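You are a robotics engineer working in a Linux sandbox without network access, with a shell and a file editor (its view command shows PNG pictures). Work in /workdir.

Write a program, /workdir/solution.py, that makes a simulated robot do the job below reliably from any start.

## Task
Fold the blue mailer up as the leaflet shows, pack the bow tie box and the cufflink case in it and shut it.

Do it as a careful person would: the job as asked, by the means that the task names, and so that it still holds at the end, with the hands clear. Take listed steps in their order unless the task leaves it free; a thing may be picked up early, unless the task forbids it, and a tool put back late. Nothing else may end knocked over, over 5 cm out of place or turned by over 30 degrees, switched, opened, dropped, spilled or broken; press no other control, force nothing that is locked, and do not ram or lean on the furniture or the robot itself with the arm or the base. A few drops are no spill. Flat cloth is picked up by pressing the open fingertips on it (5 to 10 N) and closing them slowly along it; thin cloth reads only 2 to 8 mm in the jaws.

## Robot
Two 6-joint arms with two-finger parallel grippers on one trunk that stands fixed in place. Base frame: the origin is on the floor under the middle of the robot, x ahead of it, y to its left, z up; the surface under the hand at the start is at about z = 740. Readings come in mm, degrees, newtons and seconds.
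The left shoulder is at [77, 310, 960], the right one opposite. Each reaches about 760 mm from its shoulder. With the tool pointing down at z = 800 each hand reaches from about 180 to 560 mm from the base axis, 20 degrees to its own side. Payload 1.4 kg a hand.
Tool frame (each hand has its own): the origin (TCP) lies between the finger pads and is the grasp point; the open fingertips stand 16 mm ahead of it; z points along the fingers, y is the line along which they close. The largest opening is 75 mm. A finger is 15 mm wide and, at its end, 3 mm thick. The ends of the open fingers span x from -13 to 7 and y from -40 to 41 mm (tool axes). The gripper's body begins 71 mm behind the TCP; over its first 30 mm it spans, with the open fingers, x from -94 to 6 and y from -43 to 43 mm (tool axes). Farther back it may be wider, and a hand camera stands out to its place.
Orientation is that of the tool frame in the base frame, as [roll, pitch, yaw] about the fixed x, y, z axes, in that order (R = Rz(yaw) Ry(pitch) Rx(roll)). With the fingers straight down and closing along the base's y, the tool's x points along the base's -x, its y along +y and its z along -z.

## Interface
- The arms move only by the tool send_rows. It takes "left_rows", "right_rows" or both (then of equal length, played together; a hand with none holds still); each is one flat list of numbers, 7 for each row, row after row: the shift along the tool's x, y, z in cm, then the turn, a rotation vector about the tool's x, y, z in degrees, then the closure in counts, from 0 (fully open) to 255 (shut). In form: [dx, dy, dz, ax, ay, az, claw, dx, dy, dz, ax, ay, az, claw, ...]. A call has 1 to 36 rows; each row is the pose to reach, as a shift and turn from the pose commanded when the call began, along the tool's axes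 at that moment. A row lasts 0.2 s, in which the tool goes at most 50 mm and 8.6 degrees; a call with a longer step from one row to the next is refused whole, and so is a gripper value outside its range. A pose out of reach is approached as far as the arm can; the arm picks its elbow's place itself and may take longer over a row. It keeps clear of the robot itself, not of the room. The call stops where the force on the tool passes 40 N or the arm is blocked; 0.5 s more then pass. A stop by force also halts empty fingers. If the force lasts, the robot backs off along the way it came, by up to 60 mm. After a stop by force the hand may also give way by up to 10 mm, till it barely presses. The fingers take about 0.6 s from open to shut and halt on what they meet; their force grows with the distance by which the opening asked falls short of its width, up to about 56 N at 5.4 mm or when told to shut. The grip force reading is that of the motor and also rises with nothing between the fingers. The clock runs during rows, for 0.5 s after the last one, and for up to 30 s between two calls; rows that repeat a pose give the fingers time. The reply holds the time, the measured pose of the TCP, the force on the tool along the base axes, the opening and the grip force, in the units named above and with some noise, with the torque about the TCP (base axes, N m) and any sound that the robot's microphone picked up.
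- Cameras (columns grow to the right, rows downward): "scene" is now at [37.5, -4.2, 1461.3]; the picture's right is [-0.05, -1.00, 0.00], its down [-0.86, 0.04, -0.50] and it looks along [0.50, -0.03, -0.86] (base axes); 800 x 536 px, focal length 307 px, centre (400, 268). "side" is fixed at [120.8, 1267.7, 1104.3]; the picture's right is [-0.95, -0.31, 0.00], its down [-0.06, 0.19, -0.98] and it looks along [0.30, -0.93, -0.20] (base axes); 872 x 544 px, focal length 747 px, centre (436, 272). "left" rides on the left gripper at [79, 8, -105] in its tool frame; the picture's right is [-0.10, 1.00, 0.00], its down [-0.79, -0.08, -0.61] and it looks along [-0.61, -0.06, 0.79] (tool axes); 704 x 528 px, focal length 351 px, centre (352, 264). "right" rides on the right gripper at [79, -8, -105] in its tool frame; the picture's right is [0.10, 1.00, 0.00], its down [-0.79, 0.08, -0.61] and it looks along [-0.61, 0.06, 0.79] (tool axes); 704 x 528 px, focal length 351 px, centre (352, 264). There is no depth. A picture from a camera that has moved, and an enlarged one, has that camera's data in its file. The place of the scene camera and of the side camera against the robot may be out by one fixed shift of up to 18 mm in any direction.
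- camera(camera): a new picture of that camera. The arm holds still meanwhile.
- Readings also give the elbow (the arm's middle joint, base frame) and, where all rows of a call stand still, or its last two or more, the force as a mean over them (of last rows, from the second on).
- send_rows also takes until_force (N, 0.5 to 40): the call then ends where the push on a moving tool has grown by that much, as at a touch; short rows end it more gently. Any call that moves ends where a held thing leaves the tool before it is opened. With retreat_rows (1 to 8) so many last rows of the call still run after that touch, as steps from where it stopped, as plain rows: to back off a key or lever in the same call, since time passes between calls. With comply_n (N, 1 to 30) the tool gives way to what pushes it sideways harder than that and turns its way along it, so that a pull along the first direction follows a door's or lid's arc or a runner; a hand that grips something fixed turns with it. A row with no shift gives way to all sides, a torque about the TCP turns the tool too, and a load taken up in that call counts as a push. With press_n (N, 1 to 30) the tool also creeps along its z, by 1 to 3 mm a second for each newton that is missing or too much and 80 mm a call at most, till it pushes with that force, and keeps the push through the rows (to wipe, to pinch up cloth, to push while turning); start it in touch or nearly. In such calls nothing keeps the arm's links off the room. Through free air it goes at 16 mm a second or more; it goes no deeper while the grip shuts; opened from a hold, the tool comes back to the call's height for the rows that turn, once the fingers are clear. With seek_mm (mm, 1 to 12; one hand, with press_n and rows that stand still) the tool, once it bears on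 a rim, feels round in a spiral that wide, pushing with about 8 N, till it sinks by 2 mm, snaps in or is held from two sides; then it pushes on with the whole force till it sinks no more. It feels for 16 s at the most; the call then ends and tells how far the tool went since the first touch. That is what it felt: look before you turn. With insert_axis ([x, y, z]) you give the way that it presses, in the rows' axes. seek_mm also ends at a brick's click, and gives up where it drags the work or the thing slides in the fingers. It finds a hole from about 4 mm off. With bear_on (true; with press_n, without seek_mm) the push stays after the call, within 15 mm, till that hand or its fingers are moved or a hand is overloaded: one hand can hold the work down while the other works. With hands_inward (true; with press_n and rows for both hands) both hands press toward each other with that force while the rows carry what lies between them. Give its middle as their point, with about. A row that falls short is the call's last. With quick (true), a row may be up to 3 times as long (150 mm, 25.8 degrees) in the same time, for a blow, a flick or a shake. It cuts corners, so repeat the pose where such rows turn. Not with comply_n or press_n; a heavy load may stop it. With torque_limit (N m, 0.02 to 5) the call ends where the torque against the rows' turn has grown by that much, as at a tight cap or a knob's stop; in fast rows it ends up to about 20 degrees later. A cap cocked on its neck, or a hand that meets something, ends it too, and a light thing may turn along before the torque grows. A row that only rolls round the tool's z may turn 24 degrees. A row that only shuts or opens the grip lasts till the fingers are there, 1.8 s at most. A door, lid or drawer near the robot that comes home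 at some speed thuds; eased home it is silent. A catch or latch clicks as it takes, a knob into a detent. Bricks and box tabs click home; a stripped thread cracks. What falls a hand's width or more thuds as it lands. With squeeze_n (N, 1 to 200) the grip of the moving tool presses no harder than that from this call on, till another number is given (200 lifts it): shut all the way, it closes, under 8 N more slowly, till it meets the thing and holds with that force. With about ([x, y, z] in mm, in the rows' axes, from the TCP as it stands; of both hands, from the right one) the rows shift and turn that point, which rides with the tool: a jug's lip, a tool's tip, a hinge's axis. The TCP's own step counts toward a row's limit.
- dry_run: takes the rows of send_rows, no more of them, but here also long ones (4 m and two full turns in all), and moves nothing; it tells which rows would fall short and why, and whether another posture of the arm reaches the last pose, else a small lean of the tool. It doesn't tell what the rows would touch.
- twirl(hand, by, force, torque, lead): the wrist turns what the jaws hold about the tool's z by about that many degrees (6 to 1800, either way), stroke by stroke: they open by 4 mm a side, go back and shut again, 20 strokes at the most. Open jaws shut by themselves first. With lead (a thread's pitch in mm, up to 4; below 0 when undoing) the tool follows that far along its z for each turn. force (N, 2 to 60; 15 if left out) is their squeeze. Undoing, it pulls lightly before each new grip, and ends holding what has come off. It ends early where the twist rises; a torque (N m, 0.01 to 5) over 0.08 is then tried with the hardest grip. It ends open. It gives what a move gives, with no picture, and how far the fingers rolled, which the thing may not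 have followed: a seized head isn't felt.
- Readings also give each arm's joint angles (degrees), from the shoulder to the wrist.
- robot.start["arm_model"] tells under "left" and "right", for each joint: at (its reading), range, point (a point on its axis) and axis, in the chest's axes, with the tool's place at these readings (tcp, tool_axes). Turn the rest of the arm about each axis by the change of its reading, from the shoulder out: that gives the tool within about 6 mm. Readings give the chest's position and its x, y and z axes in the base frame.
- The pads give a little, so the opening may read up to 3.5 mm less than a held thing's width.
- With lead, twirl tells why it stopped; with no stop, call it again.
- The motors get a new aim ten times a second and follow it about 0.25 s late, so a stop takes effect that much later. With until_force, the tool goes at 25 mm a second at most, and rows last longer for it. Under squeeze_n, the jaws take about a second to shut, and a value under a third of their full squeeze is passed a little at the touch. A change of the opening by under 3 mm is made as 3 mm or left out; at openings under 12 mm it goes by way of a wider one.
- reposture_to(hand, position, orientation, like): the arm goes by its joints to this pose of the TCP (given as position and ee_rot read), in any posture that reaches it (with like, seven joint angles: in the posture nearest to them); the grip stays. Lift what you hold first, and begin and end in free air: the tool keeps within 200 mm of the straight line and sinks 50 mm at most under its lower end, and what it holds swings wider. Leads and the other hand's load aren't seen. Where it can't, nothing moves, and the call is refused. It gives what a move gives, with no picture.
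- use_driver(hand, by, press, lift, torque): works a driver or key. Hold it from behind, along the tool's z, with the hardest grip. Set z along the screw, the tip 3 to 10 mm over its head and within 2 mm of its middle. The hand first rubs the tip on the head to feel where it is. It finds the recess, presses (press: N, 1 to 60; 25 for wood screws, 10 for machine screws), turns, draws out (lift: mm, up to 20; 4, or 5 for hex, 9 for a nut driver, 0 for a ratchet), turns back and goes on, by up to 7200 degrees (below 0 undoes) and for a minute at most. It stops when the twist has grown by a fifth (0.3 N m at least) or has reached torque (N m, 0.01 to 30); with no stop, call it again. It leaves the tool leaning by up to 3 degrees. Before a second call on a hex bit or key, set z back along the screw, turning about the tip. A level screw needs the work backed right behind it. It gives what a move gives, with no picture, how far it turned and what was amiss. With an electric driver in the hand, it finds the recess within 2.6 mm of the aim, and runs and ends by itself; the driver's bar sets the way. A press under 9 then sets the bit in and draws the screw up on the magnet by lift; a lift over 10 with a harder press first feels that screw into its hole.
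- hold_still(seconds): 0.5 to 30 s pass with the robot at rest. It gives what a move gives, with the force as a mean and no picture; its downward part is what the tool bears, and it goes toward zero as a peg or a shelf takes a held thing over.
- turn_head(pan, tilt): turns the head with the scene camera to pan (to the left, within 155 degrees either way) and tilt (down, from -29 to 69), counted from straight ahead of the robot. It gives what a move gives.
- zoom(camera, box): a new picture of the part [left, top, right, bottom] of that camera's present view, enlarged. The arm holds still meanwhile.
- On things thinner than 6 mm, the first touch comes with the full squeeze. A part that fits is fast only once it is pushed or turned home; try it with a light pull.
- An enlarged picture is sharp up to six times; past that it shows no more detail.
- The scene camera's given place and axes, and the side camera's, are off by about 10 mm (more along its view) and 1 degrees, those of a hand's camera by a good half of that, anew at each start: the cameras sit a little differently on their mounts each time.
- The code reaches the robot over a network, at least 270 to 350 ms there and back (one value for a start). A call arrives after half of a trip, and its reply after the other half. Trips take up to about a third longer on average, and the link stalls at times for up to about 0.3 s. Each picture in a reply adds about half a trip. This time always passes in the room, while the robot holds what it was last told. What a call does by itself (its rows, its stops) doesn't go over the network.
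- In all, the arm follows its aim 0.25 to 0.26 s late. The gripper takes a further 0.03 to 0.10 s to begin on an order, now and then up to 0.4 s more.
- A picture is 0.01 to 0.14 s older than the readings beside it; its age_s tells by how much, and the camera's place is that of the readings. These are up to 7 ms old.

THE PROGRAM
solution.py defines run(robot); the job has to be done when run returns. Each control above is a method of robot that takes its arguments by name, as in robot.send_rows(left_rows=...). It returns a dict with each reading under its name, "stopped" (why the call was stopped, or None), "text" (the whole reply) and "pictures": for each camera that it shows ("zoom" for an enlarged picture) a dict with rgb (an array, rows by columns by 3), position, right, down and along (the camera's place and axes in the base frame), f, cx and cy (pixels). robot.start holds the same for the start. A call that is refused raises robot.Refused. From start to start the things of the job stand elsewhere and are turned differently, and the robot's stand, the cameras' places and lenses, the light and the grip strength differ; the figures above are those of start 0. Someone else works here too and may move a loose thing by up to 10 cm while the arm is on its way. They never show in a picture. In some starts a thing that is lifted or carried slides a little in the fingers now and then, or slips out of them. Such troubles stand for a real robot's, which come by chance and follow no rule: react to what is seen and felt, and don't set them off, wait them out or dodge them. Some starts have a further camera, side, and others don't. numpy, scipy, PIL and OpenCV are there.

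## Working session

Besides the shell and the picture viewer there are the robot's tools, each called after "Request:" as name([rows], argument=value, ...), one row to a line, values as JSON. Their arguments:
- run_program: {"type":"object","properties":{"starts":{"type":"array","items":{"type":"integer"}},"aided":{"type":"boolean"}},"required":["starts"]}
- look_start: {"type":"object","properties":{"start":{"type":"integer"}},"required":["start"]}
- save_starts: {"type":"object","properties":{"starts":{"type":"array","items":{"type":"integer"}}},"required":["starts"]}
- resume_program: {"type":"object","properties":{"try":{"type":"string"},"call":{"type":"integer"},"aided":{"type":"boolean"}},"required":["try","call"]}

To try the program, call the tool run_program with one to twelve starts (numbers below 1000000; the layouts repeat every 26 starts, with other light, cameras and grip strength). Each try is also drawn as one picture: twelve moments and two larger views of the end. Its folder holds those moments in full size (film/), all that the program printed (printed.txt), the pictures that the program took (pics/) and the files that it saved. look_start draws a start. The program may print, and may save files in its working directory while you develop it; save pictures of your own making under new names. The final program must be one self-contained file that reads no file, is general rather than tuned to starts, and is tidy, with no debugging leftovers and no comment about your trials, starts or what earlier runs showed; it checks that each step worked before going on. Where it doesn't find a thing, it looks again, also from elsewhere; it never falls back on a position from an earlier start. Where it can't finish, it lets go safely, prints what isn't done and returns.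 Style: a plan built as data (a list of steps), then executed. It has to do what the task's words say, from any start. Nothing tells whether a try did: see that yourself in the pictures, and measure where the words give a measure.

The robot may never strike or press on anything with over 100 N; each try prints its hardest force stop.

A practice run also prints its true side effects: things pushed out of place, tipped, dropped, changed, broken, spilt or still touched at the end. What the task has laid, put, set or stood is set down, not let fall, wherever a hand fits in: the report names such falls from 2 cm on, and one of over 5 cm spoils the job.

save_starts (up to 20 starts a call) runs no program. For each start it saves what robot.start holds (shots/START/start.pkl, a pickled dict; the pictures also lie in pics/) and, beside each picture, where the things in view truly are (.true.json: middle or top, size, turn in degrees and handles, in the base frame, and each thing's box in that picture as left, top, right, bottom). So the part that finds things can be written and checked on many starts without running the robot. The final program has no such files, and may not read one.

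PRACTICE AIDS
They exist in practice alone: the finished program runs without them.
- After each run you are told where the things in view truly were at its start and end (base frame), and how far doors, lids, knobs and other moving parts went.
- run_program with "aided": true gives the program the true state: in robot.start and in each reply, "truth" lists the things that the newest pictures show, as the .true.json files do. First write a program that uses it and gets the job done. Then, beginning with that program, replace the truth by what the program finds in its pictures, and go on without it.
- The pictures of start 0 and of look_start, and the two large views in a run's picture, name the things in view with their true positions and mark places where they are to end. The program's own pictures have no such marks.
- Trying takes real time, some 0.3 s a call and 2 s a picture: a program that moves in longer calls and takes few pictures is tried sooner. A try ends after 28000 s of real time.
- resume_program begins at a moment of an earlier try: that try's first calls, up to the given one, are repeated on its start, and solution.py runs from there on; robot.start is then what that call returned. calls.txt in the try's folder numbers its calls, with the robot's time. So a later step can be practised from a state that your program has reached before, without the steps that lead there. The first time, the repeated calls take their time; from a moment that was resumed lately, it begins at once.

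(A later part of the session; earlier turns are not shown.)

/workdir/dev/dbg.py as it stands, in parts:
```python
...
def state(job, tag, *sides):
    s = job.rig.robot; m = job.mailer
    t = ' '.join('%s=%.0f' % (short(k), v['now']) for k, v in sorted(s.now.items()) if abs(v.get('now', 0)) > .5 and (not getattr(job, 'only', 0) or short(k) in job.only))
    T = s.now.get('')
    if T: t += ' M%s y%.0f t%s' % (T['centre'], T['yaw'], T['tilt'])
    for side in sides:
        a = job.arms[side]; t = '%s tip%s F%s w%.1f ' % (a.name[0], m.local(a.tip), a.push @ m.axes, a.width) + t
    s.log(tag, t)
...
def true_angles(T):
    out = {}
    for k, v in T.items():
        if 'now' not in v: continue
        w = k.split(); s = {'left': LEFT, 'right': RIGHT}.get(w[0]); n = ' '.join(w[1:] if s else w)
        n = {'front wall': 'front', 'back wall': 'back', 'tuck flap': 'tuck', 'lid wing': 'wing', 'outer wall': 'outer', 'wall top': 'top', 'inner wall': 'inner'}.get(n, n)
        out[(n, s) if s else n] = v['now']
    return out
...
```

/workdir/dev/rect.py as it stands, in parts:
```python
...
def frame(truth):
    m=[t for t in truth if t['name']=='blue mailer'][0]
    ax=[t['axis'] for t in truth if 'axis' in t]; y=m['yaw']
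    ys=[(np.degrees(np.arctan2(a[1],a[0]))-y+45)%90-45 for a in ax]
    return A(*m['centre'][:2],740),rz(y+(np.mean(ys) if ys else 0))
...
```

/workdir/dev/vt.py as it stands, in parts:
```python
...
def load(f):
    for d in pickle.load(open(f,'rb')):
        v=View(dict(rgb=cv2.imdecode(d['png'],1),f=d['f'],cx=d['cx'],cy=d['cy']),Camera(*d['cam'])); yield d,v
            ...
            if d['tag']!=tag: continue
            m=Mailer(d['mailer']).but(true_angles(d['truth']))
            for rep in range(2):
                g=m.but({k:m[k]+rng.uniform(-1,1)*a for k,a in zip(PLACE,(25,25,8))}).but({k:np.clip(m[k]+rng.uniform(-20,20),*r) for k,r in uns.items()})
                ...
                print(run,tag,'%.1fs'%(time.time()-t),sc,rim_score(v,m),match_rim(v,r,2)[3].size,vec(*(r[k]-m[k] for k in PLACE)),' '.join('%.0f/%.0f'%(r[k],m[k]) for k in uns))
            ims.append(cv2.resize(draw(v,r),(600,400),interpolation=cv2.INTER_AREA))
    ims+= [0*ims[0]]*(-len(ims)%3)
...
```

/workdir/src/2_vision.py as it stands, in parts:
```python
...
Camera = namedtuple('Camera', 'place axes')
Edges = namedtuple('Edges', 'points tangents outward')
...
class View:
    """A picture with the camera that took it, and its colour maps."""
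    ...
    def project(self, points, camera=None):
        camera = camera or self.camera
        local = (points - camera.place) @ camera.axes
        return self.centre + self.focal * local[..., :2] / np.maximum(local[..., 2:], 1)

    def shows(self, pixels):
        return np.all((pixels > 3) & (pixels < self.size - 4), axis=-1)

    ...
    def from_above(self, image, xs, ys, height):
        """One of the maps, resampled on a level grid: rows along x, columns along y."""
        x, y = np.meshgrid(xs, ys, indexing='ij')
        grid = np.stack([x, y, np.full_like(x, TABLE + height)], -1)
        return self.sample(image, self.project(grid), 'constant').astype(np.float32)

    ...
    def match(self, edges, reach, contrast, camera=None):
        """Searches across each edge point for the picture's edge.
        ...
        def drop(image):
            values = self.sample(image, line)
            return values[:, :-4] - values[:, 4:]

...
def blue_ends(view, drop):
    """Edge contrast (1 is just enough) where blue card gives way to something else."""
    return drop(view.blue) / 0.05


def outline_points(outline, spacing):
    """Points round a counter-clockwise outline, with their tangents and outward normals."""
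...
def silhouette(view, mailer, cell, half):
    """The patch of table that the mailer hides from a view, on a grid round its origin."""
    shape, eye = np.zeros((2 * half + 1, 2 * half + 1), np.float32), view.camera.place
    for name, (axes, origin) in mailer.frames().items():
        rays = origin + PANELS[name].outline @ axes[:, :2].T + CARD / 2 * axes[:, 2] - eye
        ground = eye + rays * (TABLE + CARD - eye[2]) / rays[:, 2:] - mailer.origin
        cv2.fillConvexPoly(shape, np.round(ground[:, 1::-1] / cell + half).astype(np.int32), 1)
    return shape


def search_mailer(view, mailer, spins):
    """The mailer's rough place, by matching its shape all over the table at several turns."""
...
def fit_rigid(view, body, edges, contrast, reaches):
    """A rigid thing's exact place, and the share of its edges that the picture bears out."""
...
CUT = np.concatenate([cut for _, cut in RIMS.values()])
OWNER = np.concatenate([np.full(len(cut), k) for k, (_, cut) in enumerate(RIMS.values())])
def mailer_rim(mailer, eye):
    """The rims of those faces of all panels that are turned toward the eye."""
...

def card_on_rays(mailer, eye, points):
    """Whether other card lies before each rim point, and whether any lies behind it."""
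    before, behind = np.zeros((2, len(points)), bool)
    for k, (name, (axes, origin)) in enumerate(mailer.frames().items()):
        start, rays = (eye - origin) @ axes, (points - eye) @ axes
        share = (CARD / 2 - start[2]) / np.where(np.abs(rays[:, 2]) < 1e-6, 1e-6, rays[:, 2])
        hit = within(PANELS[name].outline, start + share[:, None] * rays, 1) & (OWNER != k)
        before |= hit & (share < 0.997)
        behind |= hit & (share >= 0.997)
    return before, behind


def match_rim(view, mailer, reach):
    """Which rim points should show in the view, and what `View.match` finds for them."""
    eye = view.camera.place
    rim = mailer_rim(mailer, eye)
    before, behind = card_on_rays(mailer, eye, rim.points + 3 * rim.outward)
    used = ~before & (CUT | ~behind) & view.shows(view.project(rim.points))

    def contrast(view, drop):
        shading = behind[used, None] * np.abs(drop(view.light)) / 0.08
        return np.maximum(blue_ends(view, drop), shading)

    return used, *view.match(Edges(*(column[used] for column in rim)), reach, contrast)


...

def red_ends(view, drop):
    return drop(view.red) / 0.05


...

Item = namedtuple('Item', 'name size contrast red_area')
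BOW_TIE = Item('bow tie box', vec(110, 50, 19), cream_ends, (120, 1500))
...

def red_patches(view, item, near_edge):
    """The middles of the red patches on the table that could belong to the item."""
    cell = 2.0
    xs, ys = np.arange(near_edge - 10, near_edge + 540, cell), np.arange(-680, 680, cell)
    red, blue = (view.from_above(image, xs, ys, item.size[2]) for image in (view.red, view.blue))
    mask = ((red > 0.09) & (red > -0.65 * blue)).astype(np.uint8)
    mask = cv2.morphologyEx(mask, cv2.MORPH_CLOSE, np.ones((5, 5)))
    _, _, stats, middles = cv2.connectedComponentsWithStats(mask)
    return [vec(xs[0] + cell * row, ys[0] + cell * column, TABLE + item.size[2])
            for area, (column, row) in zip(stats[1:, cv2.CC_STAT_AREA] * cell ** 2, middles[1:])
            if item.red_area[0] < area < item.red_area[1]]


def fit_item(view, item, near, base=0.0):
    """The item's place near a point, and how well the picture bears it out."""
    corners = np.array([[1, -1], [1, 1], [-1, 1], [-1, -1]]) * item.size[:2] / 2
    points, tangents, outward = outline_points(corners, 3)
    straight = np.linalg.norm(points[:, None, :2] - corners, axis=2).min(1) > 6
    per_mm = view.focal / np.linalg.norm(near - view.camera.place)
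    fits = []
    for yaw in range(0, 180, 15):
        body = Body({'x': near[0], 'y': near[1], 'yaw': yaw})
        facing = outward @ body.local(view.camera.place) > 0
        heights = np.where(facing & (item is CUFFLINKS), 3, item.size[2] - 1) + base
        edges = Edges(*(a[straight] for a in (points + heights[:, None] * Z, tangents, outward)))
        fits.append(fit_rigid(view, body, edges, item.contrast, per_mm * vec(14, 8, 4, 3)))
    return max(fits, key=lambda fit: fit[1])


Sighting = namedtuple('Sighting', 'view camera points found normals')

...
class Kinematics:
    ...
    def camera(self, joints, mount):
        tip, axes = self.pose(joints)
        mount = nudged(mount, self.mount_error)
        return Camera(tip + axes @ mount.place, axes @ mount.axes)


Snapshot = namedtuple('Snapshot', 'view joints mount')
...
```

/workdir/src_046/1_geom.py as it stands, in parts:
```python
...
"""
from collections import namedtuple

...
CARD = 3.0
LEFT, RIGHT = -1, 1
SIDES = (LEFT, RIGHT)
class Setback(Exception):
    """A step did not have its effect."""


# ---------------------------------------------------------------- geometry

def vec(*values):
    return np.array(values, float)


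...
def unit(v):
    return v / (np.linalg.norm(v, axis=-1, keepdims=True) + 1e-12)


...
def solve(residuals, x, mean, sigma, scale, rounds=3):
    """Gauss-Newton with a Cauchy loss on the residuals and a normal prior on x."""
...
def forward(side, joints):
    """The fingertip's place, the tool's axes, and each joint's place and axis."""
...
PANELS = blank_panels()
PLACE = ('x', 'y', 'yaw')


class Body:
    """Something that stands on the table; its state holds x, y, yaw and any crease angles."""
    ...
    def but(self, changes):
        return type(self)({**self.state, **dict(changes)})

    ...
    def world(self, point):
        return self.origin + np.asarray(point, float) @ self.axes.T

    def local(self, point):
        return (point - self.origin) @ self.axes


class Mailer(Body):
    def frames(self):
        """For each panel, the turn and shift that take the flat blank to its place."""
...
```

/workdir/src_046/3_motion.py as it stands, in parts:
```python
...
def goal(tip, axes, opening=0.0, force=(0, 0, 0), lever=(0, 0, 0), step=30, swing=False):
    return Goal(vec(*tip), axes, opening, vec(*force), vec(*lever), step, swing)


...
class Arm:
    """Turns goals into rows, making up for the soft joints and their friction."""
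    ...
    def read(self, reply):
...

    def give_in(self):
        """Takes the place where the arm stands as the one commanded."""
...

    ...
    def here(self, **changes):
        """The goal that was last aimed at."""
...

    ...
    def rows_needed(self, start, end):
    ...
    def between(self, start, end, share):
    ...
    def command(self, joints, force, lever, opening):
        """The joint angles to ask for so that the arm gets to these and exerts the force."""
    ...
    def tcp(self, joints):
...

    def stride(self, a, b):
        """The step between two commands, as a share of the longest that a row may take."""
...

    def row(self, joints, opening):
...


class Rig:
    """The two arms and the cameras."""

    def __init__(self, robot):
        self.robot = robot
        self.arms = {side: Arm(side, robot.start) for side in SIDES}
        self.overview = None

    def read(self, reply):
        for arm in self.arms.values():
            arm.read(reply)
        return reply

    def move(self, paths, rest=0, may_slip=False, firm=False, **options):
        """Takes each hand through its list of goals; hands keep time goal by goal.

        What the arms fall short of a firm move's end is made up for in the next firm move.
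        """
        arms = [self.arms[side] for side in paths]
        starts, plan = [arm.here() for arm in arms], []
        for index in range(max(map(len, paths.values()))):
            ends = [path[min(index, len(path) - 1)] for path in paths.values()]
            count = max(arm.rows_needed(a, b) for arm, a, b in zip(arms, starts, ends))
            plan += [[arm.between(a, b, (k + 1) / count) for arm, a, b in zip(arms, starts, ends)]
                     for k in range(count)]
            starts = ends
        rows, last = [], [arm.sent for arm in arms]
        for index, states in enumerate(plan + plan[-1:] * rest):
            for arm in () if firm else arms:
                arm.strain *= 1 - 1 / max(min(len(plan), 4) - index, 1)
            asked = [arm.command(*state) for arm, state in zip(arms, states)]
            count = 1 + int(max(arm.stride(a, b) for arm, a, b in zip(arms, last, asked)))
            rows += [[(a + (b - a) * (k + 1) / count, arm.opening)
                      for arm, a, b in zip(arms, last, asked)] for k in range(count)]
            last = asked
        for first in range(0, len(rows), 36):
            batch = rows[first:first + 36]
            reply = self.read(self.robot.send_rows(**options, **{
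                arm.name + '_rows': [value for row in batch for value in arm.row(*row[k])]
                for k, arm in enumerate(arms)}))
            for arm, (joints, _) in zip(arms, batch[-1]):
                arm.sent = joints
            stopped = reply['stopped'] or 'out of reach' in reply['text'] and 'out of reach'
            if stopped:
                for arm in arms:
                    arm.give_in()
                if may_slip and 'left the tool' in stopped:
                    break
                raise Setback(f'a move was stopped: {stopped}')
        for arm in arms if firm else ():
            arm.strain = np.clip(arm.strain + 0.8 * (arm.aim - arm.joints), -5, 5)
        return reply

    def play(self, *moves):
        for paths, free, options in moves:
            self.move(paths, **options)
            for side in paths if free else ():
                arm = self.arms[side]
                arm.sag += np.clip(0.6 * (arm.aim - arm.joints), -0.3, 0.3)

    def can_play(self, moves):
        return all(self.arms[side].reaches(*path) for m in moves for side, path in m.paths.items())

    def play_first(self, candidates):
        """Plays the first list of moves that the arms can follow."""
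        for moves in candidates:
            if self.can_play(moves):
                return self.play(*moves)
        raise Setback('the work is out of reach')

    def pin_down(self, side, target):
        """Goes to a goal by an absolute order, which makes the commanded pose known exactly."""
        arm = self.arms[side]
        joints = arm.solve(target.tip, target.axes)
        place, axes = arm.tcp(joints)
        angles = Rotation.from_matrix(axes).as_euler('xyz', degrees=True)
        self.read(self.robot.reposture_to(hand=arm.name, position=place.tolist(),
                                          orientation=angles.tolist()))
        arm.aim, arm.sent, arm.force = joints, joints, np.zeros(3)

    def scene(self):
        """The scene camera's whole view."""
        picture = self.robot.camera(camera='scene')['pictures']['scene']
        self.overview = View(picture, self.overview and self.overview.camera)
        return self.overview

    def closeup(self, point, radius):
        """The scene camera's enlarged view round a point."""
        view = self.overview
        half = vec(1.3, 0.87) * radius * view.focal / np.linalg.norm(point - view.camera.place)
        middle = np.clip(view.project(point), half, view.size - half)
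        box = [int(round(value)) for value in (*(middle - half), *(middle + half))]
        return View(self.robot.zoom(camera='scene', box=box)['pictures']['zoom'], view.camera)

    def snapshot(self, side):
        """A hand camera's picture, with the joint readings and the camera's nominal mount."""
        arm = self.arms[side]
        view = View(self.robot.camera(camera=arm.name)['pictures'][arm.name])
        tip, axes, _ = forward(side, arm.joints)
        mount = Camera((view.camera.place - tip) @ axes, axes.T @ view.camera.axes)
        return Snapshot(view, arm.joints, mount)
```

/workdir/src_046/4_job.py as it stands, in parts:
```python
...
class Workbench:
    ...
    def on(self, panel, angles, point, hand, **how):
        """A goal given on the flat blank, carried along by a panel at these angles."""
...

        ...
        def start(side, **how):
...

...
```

```bash
cd /workdir && python3 - <<'E'
s=open('src/2_vision.py').read()
a=s.index('def match_rim'); b=s.index('def red_ends')
s=s[:a]+'''def hangs_on(name, creases):
    return name is not None and (name in creases or hangs_on(PANELS[name].parent, creases))


def match_rim(view, mailer, reach, unsure=()):
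    """Which rim points should show in the view, and what `View.match` finds for them.

    Panels that hang on unsure creases are left out, and so are points that fall on each other.
    """
    eye = view.camera.place
    rim = mailer_rim(mailer, eye)
    pixels = view.project(rim.points)
    before, behind = card_on_rays(mailer, eye, rim.points + 3 * rim.outward)
    sure = np.array([not hangs_on(name, unsure) for name in PANELS])[OWNER]
    used = np.flatnonzero(sure & ~before & (CUT | ~behind) & view.shows(pixels))
    cells = np.round(pixels[used] / (6 * view.scale(mailer.origin))) @ vec(1, 1000)
    used = used[np.unique(cells, return_index=True)[1]]

    def contrast(view, drop):
        shading = behind[used, None] * np.abs(drop(view.light)) / 0.08
        return np.maximum(blue_ends(view, drop), shading)

    return used, *view.match(Edges(*(column[used] for column in rim)), reach, contrast)


def rim_score(view, mailer, reach):
    """How well the view bears the rim out: a sum to choose by, and a share to judge by."""
    used, found, _, ok = match_rim(view, mailer, reach)
    expected = view.project(mailer_rim(mailer, view.camera.place).points[used])
    merit = ok * np.exp(-0.5 * np.sum((found - expected) ** 2, 1) / reach ** 2)
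    return np.sum(merit - 0.5), np.mean(ok) if len(ok) else 0.0


def fit_mailer(view, mailer, keys, reaches, unsure=()):
    """Refines the given parts of the mailer's state."""
    eye = view.camera.place
    x = start = vec(*(mailer[key] for key in keys))
    sigma = vec(*(30 if key in ('x', 'y') else 15 if key == 'yaw' else 1.5 for key in keys))
    for reach in reaches:
        used, found, normals, ok = match_rim(view, mailer, reach, unsure)

        def residuals(values):
            points = mailer_rim(mailer.but(zip(keys, values)), eye).points[used]
            return np.sum((view.project(points) - found) * normals, 1)[ok]

        x = solve(residuals, x, start, sigma, max(reach / 4, 0.8), 2)
        mailer = mailer.but(zip(keys, x))
    return mailer


def read_mailer(view, guesses, creases):
    """The mailer's state with these creases read anew, and the share of its rim that shows."""
    def settle(mailer):
        mailer = fit_mailer(view, mailer, PLACE, (30, 20, 12, 8, 5), creases)
        for offsets in (np.arange(-120, 121, 3), np.arange(-9, 10, 1.5)):
            for key in creases:
                angles = [a for a in mailer[key] + offsets if -12 < a < (125 if key == 'tuck' else 104)]
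                mailer = max((mailer.but({key: a}) for a in angles),
                             key=lambda m: rim_score(view, m, 3)[0])
            mailer = fit_mailer(view, mailer, PLACE + creases, (5, 3))
        return *rim_score(view, mailer, 2), mailer

    fits = [settle(guess) for guess in guesses]
    if max(fits, key=lambda fit: fit[0])[1] < 0.8:
        fits += [settle(search_mailer(view, guess, range(-60, 61, 4))) for guess in guesses]
    _, share, mailer = max(fits, key=lambda fit: fit[0])
    return mailer, share


def stray_card(view, mailer):
    """The area of blue card, in square mm, that shows well outside the mailer's outline."""
    cell, half = 4.0, 110
    xs, ys = (mailer[key] + cell * np.arange(-half, half + 1) for key in 'xy')
    blue = view.from_above(view.blue, xs, ys, CARD) > 0.15
    near = cv2.dilate(silhouette(view, mailer, cell, half), np.ones((7, 7)))
    return np.sum(blue & (near == 0)) * cell ** 2


'''+s[b:]
s=s.replace('''    def shows(self, pixels):''','''    def scale(self, point):
        """Pixels for each mm at a point."""
        return self.focal / np.linalg.norm(point - self.camera.place)

    def shows(self, pixels):''')
s=s.replace('''    per_mm = view.focal / np.linalg.norm(near - view.camera.place)
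    fits = []''','''    reaches, fits = view.scale(near) * vec(14, 8, 4, 3), []''').replace('per_mm * vec(14, 8, 4, 3)','reaches')
open('src/2_vision.py','w').write(s)
s=open('dev/vt.py').read()
a=s.index("            for rep in range(2):"); b=s.index("            ims.append")
s=s[:a]+'''            for rep in range(3):
                g=m.but({k:m[k]+rng.uniform(-1,1)*a for k,a in zip(PLACE,(25,25,8))}).but({k:np.clip(m[k]+rng.uniform(-15,15),*r) for k,r in uns.items()})
                t=time.time(); r,sc=read_mailer(v,[g],tuple(uns))
                print(run,tag,'%.1fs'%(time.time()-t),'%.2f'%sc,'%.0f/%.0f'%(rim_score(v,r,2)[0],rim_score(v,m,2)[0]),vec(*(r[k]-m[k] for k in PLACE)),' '.join('%.0f/%.0f'%(r[k],m[k]) for k in uns),stray_card(v,r),stray_card(v,r.but({'x':r['x']+20})))
'''+s[b:]
open('dev/vt.py','w').write(s)
E
python3 dev/vt.py
```

```text
026 peeled 0.5s 0.99 132/131 [-0.1  0.1 -0. ] 21/19 -2/0 0.0 544.0
026 peeled 0.4s 0.99 132/131 [-0.1  0.1 -0. ] 21/19 -2/0 0.0 544.0
026 peeled 0.5s 0.99 132/131 [-0.1  0.1 -0. ] 21/19 -2/0 0.0 544.0
036 back 0.7s 0.98 115/111 [-0.5 -0.5  0. ] 88/89 3/1 13/15 0.0 128.0
036 back 0.7s 0.88 86/111 [-1.1 -0.5 -0. ] 88/89 -4/1 34/15 0.0 112.0
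036 back 0.7s 0.98 116/111 [-0.5 -0.4  0. ] 88/89 3/1 11/15 0.0 128.0
036 front 0.4s 0.89 88/82 [ 0.1 -0.7  0. ] 84/84 82/82 0.0 0.0
036 front 0.5s 0.89 88/82 [ 0.1 -0.7  0. ] 84/84 82/82 0.0 0.0
036 front 0.5s 0.90 88/82 [-0.1 -0.7  0. ] 84/84 82/82 0.0 0.0
036 carry 0.5s 0.97 152/139 [-0.7 -0.5  0. ] 84/84 76/76 0.0 32.0
036 carry 0.6s 0.97 152/139 [-0.7 -0.5  0. ] 84/84 76/76 0.0 32.0
036 carry 0.6s 0.97 152/139 [-0.7 -0.5  0. ] 84/84 76/76 0.0 32.0
036 carry 0.5s 0.99 150/143 [-0.6 -0.  -0. ] 84/84 75/76 0.0 1504.0
036 carry 0.5s 0.99 150/143 [-0.6 -0.  -0. ] 84/84 75/76 0.0 1504.0
036 carry 0.9s 0.99 150/143 [-0.6 -0.  -0. ] 84/84 75/76 0.0 1504.0
037 ears 2.1s 0.91 126/132 [-0.4  0.3 -0. ] 76/76 0/-1 86/87 95/-20 82/83 1552.0 3136.0
037 ears 0.9s 0.93 128/132 [-0.4  0.2 -0. ] 76/76 1/-1 86/87 -14/-20 82/83 0.0 2064.0
037 ears 2.1s 0.93 131/132 [-0.4  0.2 -0. ] 76/76 0/-1 86/87 -16/-20 82/83 0.0 2064.0
037 ears 1.1s 0.96 145/135 [-0.4  0.2 -0. ] 79/79 88/88 87/86 83/82 82/82 0.0 2528.0
037 ears 1.2s 0.96 145/135 [-0.3  0.2 -0. ] 79/79 88/88 86/86 83/82 82/82 0.0 2544.0
037 ears 2.2s 0.96 144/135 [-0.3  0.2 -0. ] 79/79 88/88 87/86 83/82 82/82 0.0 2544.0
040 seated 1.9s 0.97 100/93 [-0.6 -0.1 -0.2] -2/-1 17/16 0/0 1/0 0.0 1168.0
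040 seated 0.8s 0.97 100/93 [-0.6 -0.1 -0.2] -2/-1 18/16 1/0 2/0 0.0 1168.0
040 seated 0.7s 0.97 100/93 [-0.6 -0.1 -0.2] -2/-1 17/16 0/0 1/0 0.0 1168.0
040 wings 0.8s 0.83 71/27 [-0.2  0.1  0.1] 18/14 13/16 52/52 51/52 0.0 1280.0
040 wings 0.9s 0.84 65/27 [ 0. -0.  0.] 12/14 32/16 61/52 58/52 0.0 1536.0
040 wings 1.0s 0.83 69/27 [-0.2  0.1  0.1] 18/14 13/16 52/52 50/52 0.0 1280.0
044 lower 1.8s 0.83 43/53 [1.4 0.1 0.5] 58/54 10/18 87/88 84/88 0.0 1280.0
044 lower 0.7s 0.86 49/53 [1.2 0.2 0.3] 56/54 18/18 76/88 86/88 0.0 1248.0
044 lower 1.8s 0.77 42/53 [2.5 0.1 0.1] 56/54 16/18 81/88 85/88 0.0 1472.0
045 shut 0.5s 0.96 53/55 [-1.1 -0.1 -0. ] 74/71 2/13 0.0 1104.0
045 shut 0.4s 0.92 53/55 [-0.7  0.2 -0.2] 66/71 31/13 0.0 1248.0
045 shut 0.4s 0.97 58/55 [-0.5 -0.1 -0.1] 72/71 8/13 0.0 1280.0
046 tuck 0.8s 0.83 46/66 [1.2 0.  0.1] 46/45 73/73 0.0 1216.0
046 tuck 1.0s 0.81 40/66 [1.2 0.2 0.1] 51/45 36/73 0.0 1216.0
046 tuck 1.0s 0.76 37/66 [ 2.   0.4 -0. ] 47/45 58/73 0.0 1376.0
046 shut 0.5s 0.83 38/60 [-0.2  0.5 -0.1] 50/91 76/88 0.0 1152.0
046 shut 1.1s 0.98 60/60 [-0.  0.  0.] 99/91 81/88 0.0 688.0
046 shut 0.5s 0.95 57/60 [-0.1 -0.   0. ] 96/91 82/88 0.0 608.0
```

```bash
cd /workdir && python3 - <<'E'
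s=open('src/2_vision.py').read()
a=s.index('def rim_score'); b=s.index('def fit_mailer')
s=s[:a]+'''def stray_card(view, mailer, margin):
    """The area of blue, in square mm, that shows outside the mailer's outline and a margin."""
    blue, scale = view.blue[::3, ::3] > 0.15, view.scale(mailer.origin) / 3
    covered = np.zeros(blue.shape, np.uint8)
    for corners in mailer.corners():
        cv2.fillConvexPoly(covered, np.round(view.project(corners) / 3).astype(np.int32), 1)
    covered = cv2.dilate(covered, np.ones((1 + 2 * round(margin * scale),) * 2))
    return np.sum(blue & (covered == 0)) / scale ** 2


def rim_score(view, mailer, reach):
    """How well the view bears the rim out: a sum to choose by, and a share to judge by."""
    used, found, _, ok = match_rim(view, mailer, reach)
    expected = view.project(mailer_rim(mailer, view.camera.place).points[used])
    merit = ok * np.exp(-0.5 * np.sum((found - expected) ** 2, 1) / reach ** 2)
    return np.sum(merit - 0.5) - stray_card(view, mailer, 3) / 60, np.sum(ok) / max(len(ok), 60)


'''+s[b:]
a=s.index('def read_mailer'); b=s.index('def red_ends')
s=s[:a]+'''def scan_creases(view, mailer, group):
    """The best angles for a group of creases: first over their whole swing, then near by."""
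    step = 3 * len(group) - len(group) // 2
    for spacing, span, reach in ((step, 130, 2 + step), (step / 3, step, 3)):
        offsets = spacing * np.arange(-(span // spacing), span // spacing + 1)
        grids = [[a for a in mailer[key] + offsets if SWING[key][0] <= a <= SWING[key][1]]
                 or [mailer[key]] for key in group]
        mailer = max((mailer.but(zip(group, angles)) for angles in itertools.product(*grids)),
                     key=lambda guess: rim_score(view, guess, reach)[0])
    return mailer


def read_mailer(view, guesses, groups):
    """The mailer's state with some creases read anew, and the share of its rim that shows."""
    creases = sum(groups, ())

    def settle(mailer):
        mailer = fit_mailer(view, mailer, PLACE, (30, 20, 12, 8, 5), creases)
        for group in groups:
            mailer = scan_creases(view, mailer, group)
        mailer = fit_mailer(view, mailer, PLACE + creases, (6, 4, 3))
        return *rim_score(view, mailer, 2), mailer

    fits = [settle(guesses[0])]
    if fits[0][1] < 0.85:
        fits += [settle(search_mailer(view, guess, range(-60, 61, 4))) for guess in guesses]
    _, share, mailer = max(fits, key=lambda fit: fit[0])
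    return mailer, share


'''+s[b:]
s=s.replace('''    for name, (axes, origin) in mailer.frames().items():
        rays = origin + PANELS[name].outline @ axes[:, :2].T + CARD / 2 * axes[:, 2] - eye
''','''    for rays in (corners - eye for corners in mailer.corners()):
''')
open('src/2_vision.py','w').write(s)
s=open('src/1_geom.py').read()
s=s.replace('from collections import namedtuple','import itertools\nfrom collections import namedtuple')
s=s.replace('''PLACE = ('x', 'y', 'yaw')
''','''SWING = {name: (-3, 104) for name in PANELS} | {'lid': (-5, 94), 'tuck': (-3, 125)} \\
    | {(wall + ' ear', side): (-35, 104) for wall in ('front', 'back') for side in SIDES}
PLACE = ('x', 'y', 'yaw')
''')
s=s.rstrip('\n')+'''

    def corners(self):
        """Each panel's corners in the base frame."""
        return [origin + PANELS[name].outline @ axes[:, :2].T + CARD / 2 * axes[:, 2]
                for name, (axes, origin) in self.frames().items()]
'''
open('src/1_geom.py','w').write(s)
s=open('dev/vt.py').read()
s=s.replace("read_mailer(v,[g],tuple(uns))","read_mailer(v,[g],([('lid','tuck')] if 'lid' in uns else [('tuck',)]*('tuck' in uns))+[(k,) for k in uns if k not in ('lid','tuck')] if 'back' not in uns else [(k,) for k in uns if k!='lid'])").replace("stray_card(v,r),stray_card(v,r.but({'x':r['x']+20}))","round(stray_card(v,r,10)),round(stray_card(v,r.but({'x':r['x']+20}),10))").replace('range(3):','range(2):').replace("m=Mailer(d['mailer']).but(true_angles(d['truth']))","m=Mailer(d['mailer']).but(true_angles(d['truth'])); m=m.but({'back':91,'front':89.3} if run>='040' else {})").replace("for k,r in uns.items()})","for k,r in uns.items() if not (k=='lid' and 'back' in uns)})")
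open('dev/vt.py','w').write(s)
E
python3 dev/vt.py
```

```text
026 peeled 0.5s 0.99 132/131 [-0.1  0.1 -0. ] 21/19 -2/0 0 1010
026 peeled 0.5s 0.99 132/131 [-0.1  0.1 -0. ] 21/19 -2/0 0 1010
036 back 0.5s 0.98 118/111 [-0.8 -0.4 -0. ] 89/89 1/1 15/15 0 251
036 back 0.6s 0.97 118/111 [-0.7 -0.3  0. ] 89/89 1/1 14/15 0 251
036 front 0.5s 0.89 88/82 [ 0.2 -0.7  0. ] 84/84 82/82 0 16
036 front 1.0s 0.89 88/82 [ 0.2 -0.7  0. ] 84/84 82/82 0 16
036 carry 1.2s 0.97 152/139 [-0.7 -0.5  0. ] 84/84 76/76 0 500
036 carry 0.6s 0.97 152/139 [-0.7 -0.5  0. ] 84/84 76/76 0 500
036 carry 0.5s 0.99 150/143 [-0.6 -0.  -0. ] 84/84 75/76 0 2630
036 carry 1.2s 0.99 151/143 [-0.6 -0.  -0. ] 84/84 75/76 0 2630
037 ears 1.2s 0.96 143/132 [-0.5  0.1  0. ] 76/76 0/-1 87/87 -21/-20 82/83 0 3680
037 ears 1.3s 0.96 143/132 [-0.5  0.1  0. ] 76/76 0/-1 86/87 -21/-20 82/83 0 3680
037 ears 1.5s 0.95 144/135 [-0.4  0.1 -0. ] 79/79 88/88 87/86 83/82 82/82 0 3901
037 ears 1.2s 0.95 143/135 [-0.4  0.1 -0. ] 79/79 88/88 87/86 83/82 82/82 0 3906
040 seated 2.8s 0.95 94/8 [-0.7 -0.1 -0.2] -5/-1 18/16 -2/0 -1/0 0 1933
040 seated 3.3s 0.96 94/8 [-0.4  0.1  0.3] -5/-1 18/16 1/0 -2/0 0 1997
040 wings 5.9s 0.85 62/89 [0.2 0.  0.1] 9/14 32/16 61/52 59/52 0 2103
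040 wings 6.3s 0.95 86/89 [0.2 0.1 0.2] 13/14 19/16 54/52 52/52 0 1996
044 lower 5.8s 0.77 42/58 [2.4 0.1 0.1] 60/54 6/18 87/88 83/88 0 2065
044 lower 6.2s 0.77 42/58 [2.4 0.1 0.1] 60/54 6/18 87/88 83/88 0 2065
045 shut 2.2s 0.95 41/52 [-2.1  0.2 -0.1] 71/71 9/13 0 1627
045 shut 2.4s 0.95 55/52 [-0.4  0.1 -0.1] 69/71 18/13 0 1851
046 tuck 5.0s 0.73 31/68 [ 2.2 -0.2  0.1] 47/45 86/73 0 1802
046 tuck 5.3s 0.76 38/68 [1.8 0.2 0.1] 46/45 68/73 0 1785
046 shut 2.4s 0.87 45/59 [-0.1  0.5 -0.1] 58/91 103/88 0 1301
046 shut 5.6s 0.85 42/59 [-0.1  0.5 -0.1] 56/91 99/88 0 1305
```

```bash
cd /workdir && python3 - <<'E'
s=open('src/2_vision.py').read()
a=s.index('def scan_creases'); b=s.index('def read_mailer')
s=s[:a]+'''def scan_creases(view, mailer, group):
    """The best angles for a group of creases: first over their whole swing, then near by."""
    def ranked(seeds, spacing, count, reach):
        tries = []
        for seed in seeds:
            grids = [np.unique(np.clip(seed[key] + spacing * np.arange(-count, count + 1),
                                       *SWING[key])) for key in group]
            tries += [seed.but(zip(group, angles)) for angles in itertools.product(*grids)]
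        return sorted(tries, key=lambda guess: -rim_score(view, guess, reach)[0])

    step = 1 + 2 * len(group)
    return ranked([mailer] + ranked([mailer], step, 45, 2 + step)[:3], step / 3, 3, 3)[0]


'''+s[b:]
s=s.replace('''    def contrast(view, drop):
        shading = behind[used, None] * np.abs(drop(view.light)) / 0.08
        return np.maximum(blue_ends(view, drop), shading)
''','''    on_blue = behind & (np.sum(rim.outward * unit(eye - rim.points), 1) < 0.3)

    def contrast(view, drop):
        shading = on_blue[used, None] * np.abs(drop(view.light)) / 0.08
        return np.maximum(blue_ends(view, drop), shading)
''').replace('''    used = used[np.unique(cells, return_index=True)[1]]

    on_blue''','''    used = used[np.unique(cells, return_index=True)[1]]
    on_blue''')
open('src/2_vision.py','w').write(s)
E
python3 dev/vt.py | cut -c1-100 | tail -16
```

```text
037 ears 1.9s 0.96 143/131 [-0.5  0.2 -0. ] 76/76 0/-1 87/87 -21/-20 82/83 0 3669
037 ears 2.0s 0.95 142/131 [-0.5  0.2 -0. ] 76/76 0/-1 87/87 -21/-20 82/83 0 3669
037 ears 1.8s 0.95 143/133 [-0.5  0.1 -0. ] 79/79 88/88 87/86 83/82 82/82 0 3826
037 ears 1.7s 0.95 143/133 [-0.5  0.1 -0. ] 79/79 88/88 87/86 83/82 82/82 0 3826
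040 seated 4.0s 0.90 87/-4 [-1.1 -0.1 -0.1] -5/-1 18/16 -2/0 -1/0 0 1878
040 seated 4.0s 0.90 77/-4 [-0.7  0.2  0.6] -5/-1 19/16 3/0 -2/0 0 1666
040 wings 8.4s 0.75 48/79 [-0.1 -0.   0.1] 8/14 35/16 60/52 59/52 0 1909
040 wings 9.4s 0.84 62/79 [-0.1 -0.   0.2] 9/14 29/16 60/52 58/52 0 1910
044 lower 8.9s 0.90 55/54 [0.6 0.1 0. ] 60/54 2/18 91/88 83/88 0 1644
044 lower 4.1s 0.90 55/54 [0.6 0.1 0. ] 56/54 13/18 87/88 85/88 0 1644
045 shut 3.5s 0.87 26/40 [-2.5  0.1  0. ] 73/71 -0/13 0 1626
045 shut 4.1s 0.87 46/40 [-0.4 -0.  -0. ] 73/71 6/13 0 1847
046 tuck 3.5s 0.92 59/61 [-0.  -0.1  0. ] 45/45 81/73 0 1380
046 tuck 3.6s 0.91 58/61 [-0.  -0.1  0. ] 45/45 80/73 0 1380
046 shut 3.6s 0.88 50/47 [-0.3 -0.1 -0. ] 89/91 119/88 0 1301
046 shut 3.4s 0.86 49/47 [-0.4 -0.2  0. ] 81/91 98/88 0 1285
```

```bash
cd /workdir && python3 - <<'E'
import re
# ---------------- vision
s=open('src/2_vision.py').read()
s=s.replace('''def card_on_rays(mailer, eye, points):
    """Whether other card lies before each rim point, and whether any lies behind it."""''','''def card_on_rays(mailer, eye, points, owner=-1):
    """Whether card other than its own lies before each point, and whether any lies behind it."""''').replace('(OWNER != k)','(owner != k)').replace('card_on_rays(mailer, eye, rim.points + 3 * rim.outward)','card_on_rays(mailer, eye, rim.points + 3 * rim.outward, OWNER)')
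s=s.replace('''    fits = [settle(guesses[0])]
    if fits[0][1] < 0.85:
''','''    fits = [settle(guess) for guess in guesses]
    if max(fits, key=lambda fit: fit[0])[1] < 0.8:
''')
s=s.replace('''        return sorted(tries, key=lambda guess: -rim_score(view, guess, reach)[0])
''','''        return sorted(tries, key=lambda guess: surprise(guess) - rim_score(view, guess, reach)[0])

    def surprise(guess):
        return sum(min(abs(guess[key] - mailer[key]), 20) for key in group) / 6
''')
a=s.index("Item = namedtuple"); b=s.index('def red_patches')
s=s[:a]+'''Item = namedtuple('Item', 'name size contrast red_area side berth lengthwise')
BOW_TIE = Item('bow tie box', (110, 50, 19), cream_ends, (120, 1500), LEFT, -25, False)
CUFFLINKS = Item('cufflink case', (65, 44.5, 21.5), red_ends, (1300, 7000), RIGHT, 57, True)
ITEMS = (BOW_TIE, CUFFLINKS)


def footprint(item):
    return np.array([[1, -1], [1, 1], [-1, 1], [-1, -1]]) * item.size[:2] / 2


'''+s[b:]
a=s.index("def fit_item"); b=s.index('Sighting = ')
s=s[:a]+'''def fit_item(view, item, near, mailer):
    """The item's place near a point, and how well the picture bears it out."""
    points, tangents, outward = outline_points(footprint(item), 3)
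    straight = np.linalg.norm(points[:, None, :2] - footprint(item), axis=2).min(1) > 6
    eye, reaches, fits = view.camera.place, view.scale(near) * vec(14, 8, 4, 3), []
    for yaw in range(0, 180, 15):
        body = Body({'x': near[0], 'y': near[1], 'yaw': yaw})
        facing = outward @ body.local(eye) > 0
        heights = np.where(facing & (item is CUFFLINKS), 3, item.size[2] - 1)
        rim = points + (heights[:, None] + mailer.floor_under(near)) * Z
        shown = straight & ~card_on_rays(mailer, eye, body.world(rim + 3 * outward))[0]
        if shown.mean() > 0.3:
            edges = Edges(rim[shown], tangents[shown], outward[shown])
            fits.append(fit_rigid(view, body, edges, item.contrast, reaches))
    return max(fits, key=lambda fit: fit[1], default=(None, 0))


'''+s[b:]
open('src/2_vision.py','w').write(s)
s=open('src/1_geom.py').read()
s=s.rstrip('\n')+'''

    def floor_under(self, point):
        """The height of what a thing at this point rests on."""
        return CARD if np.all(np.abs(self.local(point)[:2]) < (95, 59)) else 0.0
'''
s=s.replace('import itertools\n','import itertools\nimport re\n')
s=s.replace('''    """A step did not have its effect."""
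''','''    """A step did not have its effect."""


class OutOfReach(Setback):
    """The mailer lies where the arms cannot work on it."""
''')
open('src/1_geom.py','w').write(s)
# ---------------- motion
s=open('src/3_motion.py').read()
a=s.index('class Rig:')
s=s[:a]+'''class Rig:
    """The two arms, the cameras and the microphone."""

    def __init__(self, robot):
        self.robot = robot
        self.arms = {side: Arm(side, robot.start) for side in SIDES}
        self.overview, self.clicks = None, 0

    def call(self, control, **arguments):
        try:
            reply = getattr(self.robot, control)(**arguments)
        except self.robot.Refused as refusal:
            raise Setback(f'{control} was refused: {refusal}') from refusal
        self.clicks += str(reply.get('heard')).count('click')
        if 'left_joint angles' in reply:
            for arm in self.arms.values():
                arm.read(reply)
        return reply

    def move(self, paths, rest=0, firm=False, **options):
        """Takes each hand through its list of goals; hands keep time goal by goal.

        What the arms fall short of a firm move's end is made up for in the next firm move.
        """
        arms = [self.arms[side] for side in paths]
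        starts, plan = [arm.here() for arm in arms], []
        for index in range(max(map(len, paths.values()))):
            ends = [path[min(index, len(path) - 1)] for path in paths.values()]
            count = max(arm.rows_needed(a, b) for arm, a, b in zip(arms, starts, ends))
            plan += [[arm.between(a, b, (k + 1) / count) for arm, a, b in zip(arms, starts, ends)]
                     for k in range(count)]
            starts = ends
        commands = []
        for index, states in enumerate(plan + plan[-1:] * rest):
            for arm in () if firm else arms:
                arm.strain *= 1 - 1 / max(min(len(plan), 4) - index, 1)
            commands.append([(arm.command(*state), arm.opening) for arm, state in zip(arms, states)])
        self.send(arms, commands, **options)
        for arm in arms if firm else ():
            arm.strain = np.clip(arm.strain + 0.8 * (arm.aim - arm.joints), -5, 5)

    def send(self, arms, commands, carrying=False, **options):
        """Sends joint commands as rows. Card that slips from the fingers does not end the move."""
        while commands:
            rows, last = [], [arm.sent for arm in arms]
            for asked in commands:
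                count = 1 + int(max(arm.stride(a, b) for arm, a, (b, _) in zip(arms, last, asked)))
                rows += [[(a + (b - a) * (k + 1) / count, opening)
                          for a, (b, opening) in zip(last, asked)] for k in range(count)]
                last = [joints for joints, _ in asked]
            batch, commands = rows[:36], rows[36:]
            try:
                reply = self.call('send_rows', **options, **{
                    arm.name + '_rows': [value for row in batch for value in arm.row(*row[k])]
                    for k, arm in enumerate(arms)})
                stopped = reply['stopped'] or 'out of reach' in reply['text'] and 'out of reach'
            except Setback as refusal:
                stopped = str(refusal)
            for arm, (joints, _) in zip(arms, batch[-1]):
                arm.sent = arm.joints.copy() if stopped else joints
            slip = re.search(r'row (\\d+).*left the tool', stopped or '')
            if slip and not carrying:
                commands = rows[min(int(slip[1]), len(rows) - 1):]
            elif stopped:
                for arm in arms:
                    arm.give_in()
                raise Setback(f'a move was stopped: {stopped}')

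    def play(self, *moves):
        for paths, free, options in moves:
            self.move(paths, **options)
            for side in paths if free else ():
                arm = self.arms[side]
                arm.sag += np.clip(0.6 * (arm.aim - arm.joints), -0.3, 0.3)

    def can_play(self, moves):
        return all(self.arms[side].reaches(*path) for m in moves for side, path in m.paths.items())

    def pin_down(self, side, target):
        """Goes to a goal by an absolute order, which makes the commanded pose known exactly."""
        arm = self.arms[side]
        joints = arm.solve(target.tip, target.axes)
        place, axes = arm.tcp(joints)
        angles = Rotation.from_matrix(axes).as_euler('xyz', degrees=True)
        self.call('reposture_to', hand=arm.name, position=place.tolist(), orientation=angles.tolist())
        arm.give_in()
        arm.aim, arm.sent = joints, joints

    def scene(self):
        """The scene camera's whole view."""
        picture = self.call('camera', camera='scene')['pictures']['scene']
        self.overview = View(picture, self.overview and self.overview.camera)
        return self.overview

    def closeup(self, points, margin):
        """The scene camera's enlarged view of some points and a margin round them."""
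        view, points = self.overview, np.atleast_2d(points)
        pixels = view.project(points)
        low, high = pixels.min(0), pixels.max(0)
        half = (high - low) / 2 + margin * view.scale(points.mean(0))
        half = view.size * min(np.max(half / view.size), 0.5)
        middle = np.clip((low + high) / 2, half, view.size - half)
        box = [int(round(value)) for value in (*(middle - half), *(middle + half))]
        return View(self.call('zoom', camera='scene', box=box)['pictures']['zoom'], view.camera)

    def snapshot(self, side):
        """A hand camera's picture, with the joint readings and the camera's nominal mount."""
        arm = self.arms[side]
        view = View(self.call('camera', camera=arm.name)['pictures'][arm.name])
        tip, axes, _ = forward(side, arm.joints)
        mount = Camera((view.camera.place - tip) @ axes, axes.T @ view.camera.axes)
        view.camera = arm.model.camera(arm.joints, mount)
        return Snapshot(view, arm.joints, mount)
'''
open('src/3_motion.py','w').write(s)
E
python3 - <<'E'
import pickle
d=pickle.load(open('/workdir/shots/4/start.pkl','rb')); print([k for k in d])
E
sed -n 1,12p runs/046_start4/calls.txt | cut -c1-200; grep -h "KEY\|!!" runs/0[1-4]*/log.txt | cut -d' ' -f2- | sed 's/[0-9.]\+/N/g' | sort | uniq -c | sort -rn | cut -c1-220 | head -20
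```

```text
['stopped', 'text', 'clock', 'left_position', 'left_ee_rot', 'left_force', 'left_wrist_torque', 'left_grip_width', 'left_grasp_force', 'left_joint angles', 'left_elbow', 'right_position', 'right_ee_rot', 'right_force', 'right_wrist_torque', 'right_grip_width', 'right_grasp_force', 'right_joint angles', 'right_elbow', 'chest position', 'chest axes', 'head pan, tilt', 'pictures', 'arm_model']
1 1.2 s reposture_to
2 2.6 s reposture_to
3 3.9 s turn_head
4 4.2 s camera
5 5.0 s zoom
6 5.5 s zoom
7 8.4 s send_rows
8 8.7 s camera
9 11.0 s send_rows
10 11.4 s camera
11 13.7 s send_rows
12 14.0 s camera
      8   !! stops so far: N, the hardest at N N
      7   !! left hand out of reach, approached as far as the arm can: row N (row N: joint N at its end (N is at the shoulder); short by N mm and N degrees)
      6    KEY left joints allow a turn about the tool's z of [N, -N]
      5    KEY N times; it has an f, cx and cy of its own 
      3    !! heard: click, click
      2   !! IK left [   N   N  N -N   N   N]
      2   !! IK left None
      2    KEY stopped in row N (right hand) the held thing left the tool; the commanded pose is now the measured one
      2    !! stopped in row N (right hand): the held thing left the tool; the commanded pose is now the measured one
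      2    !! right hand out of reach, approached as far as the arm can: row N (row N: joint N at its end (N is at the shoulder); short by N mm and N degrees)
      2    !! left hand out of reach, approached as far as the arm can: row N (row N: the arm would meet the robot's body; short by N mm and N degrees)
      1   !! stopped in row N (left hand): the force on the tool passed its limit at N N (the readings are from after the stop); the commanded pose is now the measured one
      1   !! IK left [-N  N N -N   N  N]
      1   !! IK left [ -N   N   N -N    N   N]
      1   !! IK left [  -N   N  N -N   N   N]
      1    KEY taken 
      1    KEY right joints allow a turn about the tool's z of [N, -N]
      1    KEY heard click, click
      1    !! stops so far: N, the hardest at N N
      1    !! stopped in row N (right hand): the force on the tool passed its limit at N N (the readings are from after the stop); the commanded pose is now the measured one
```

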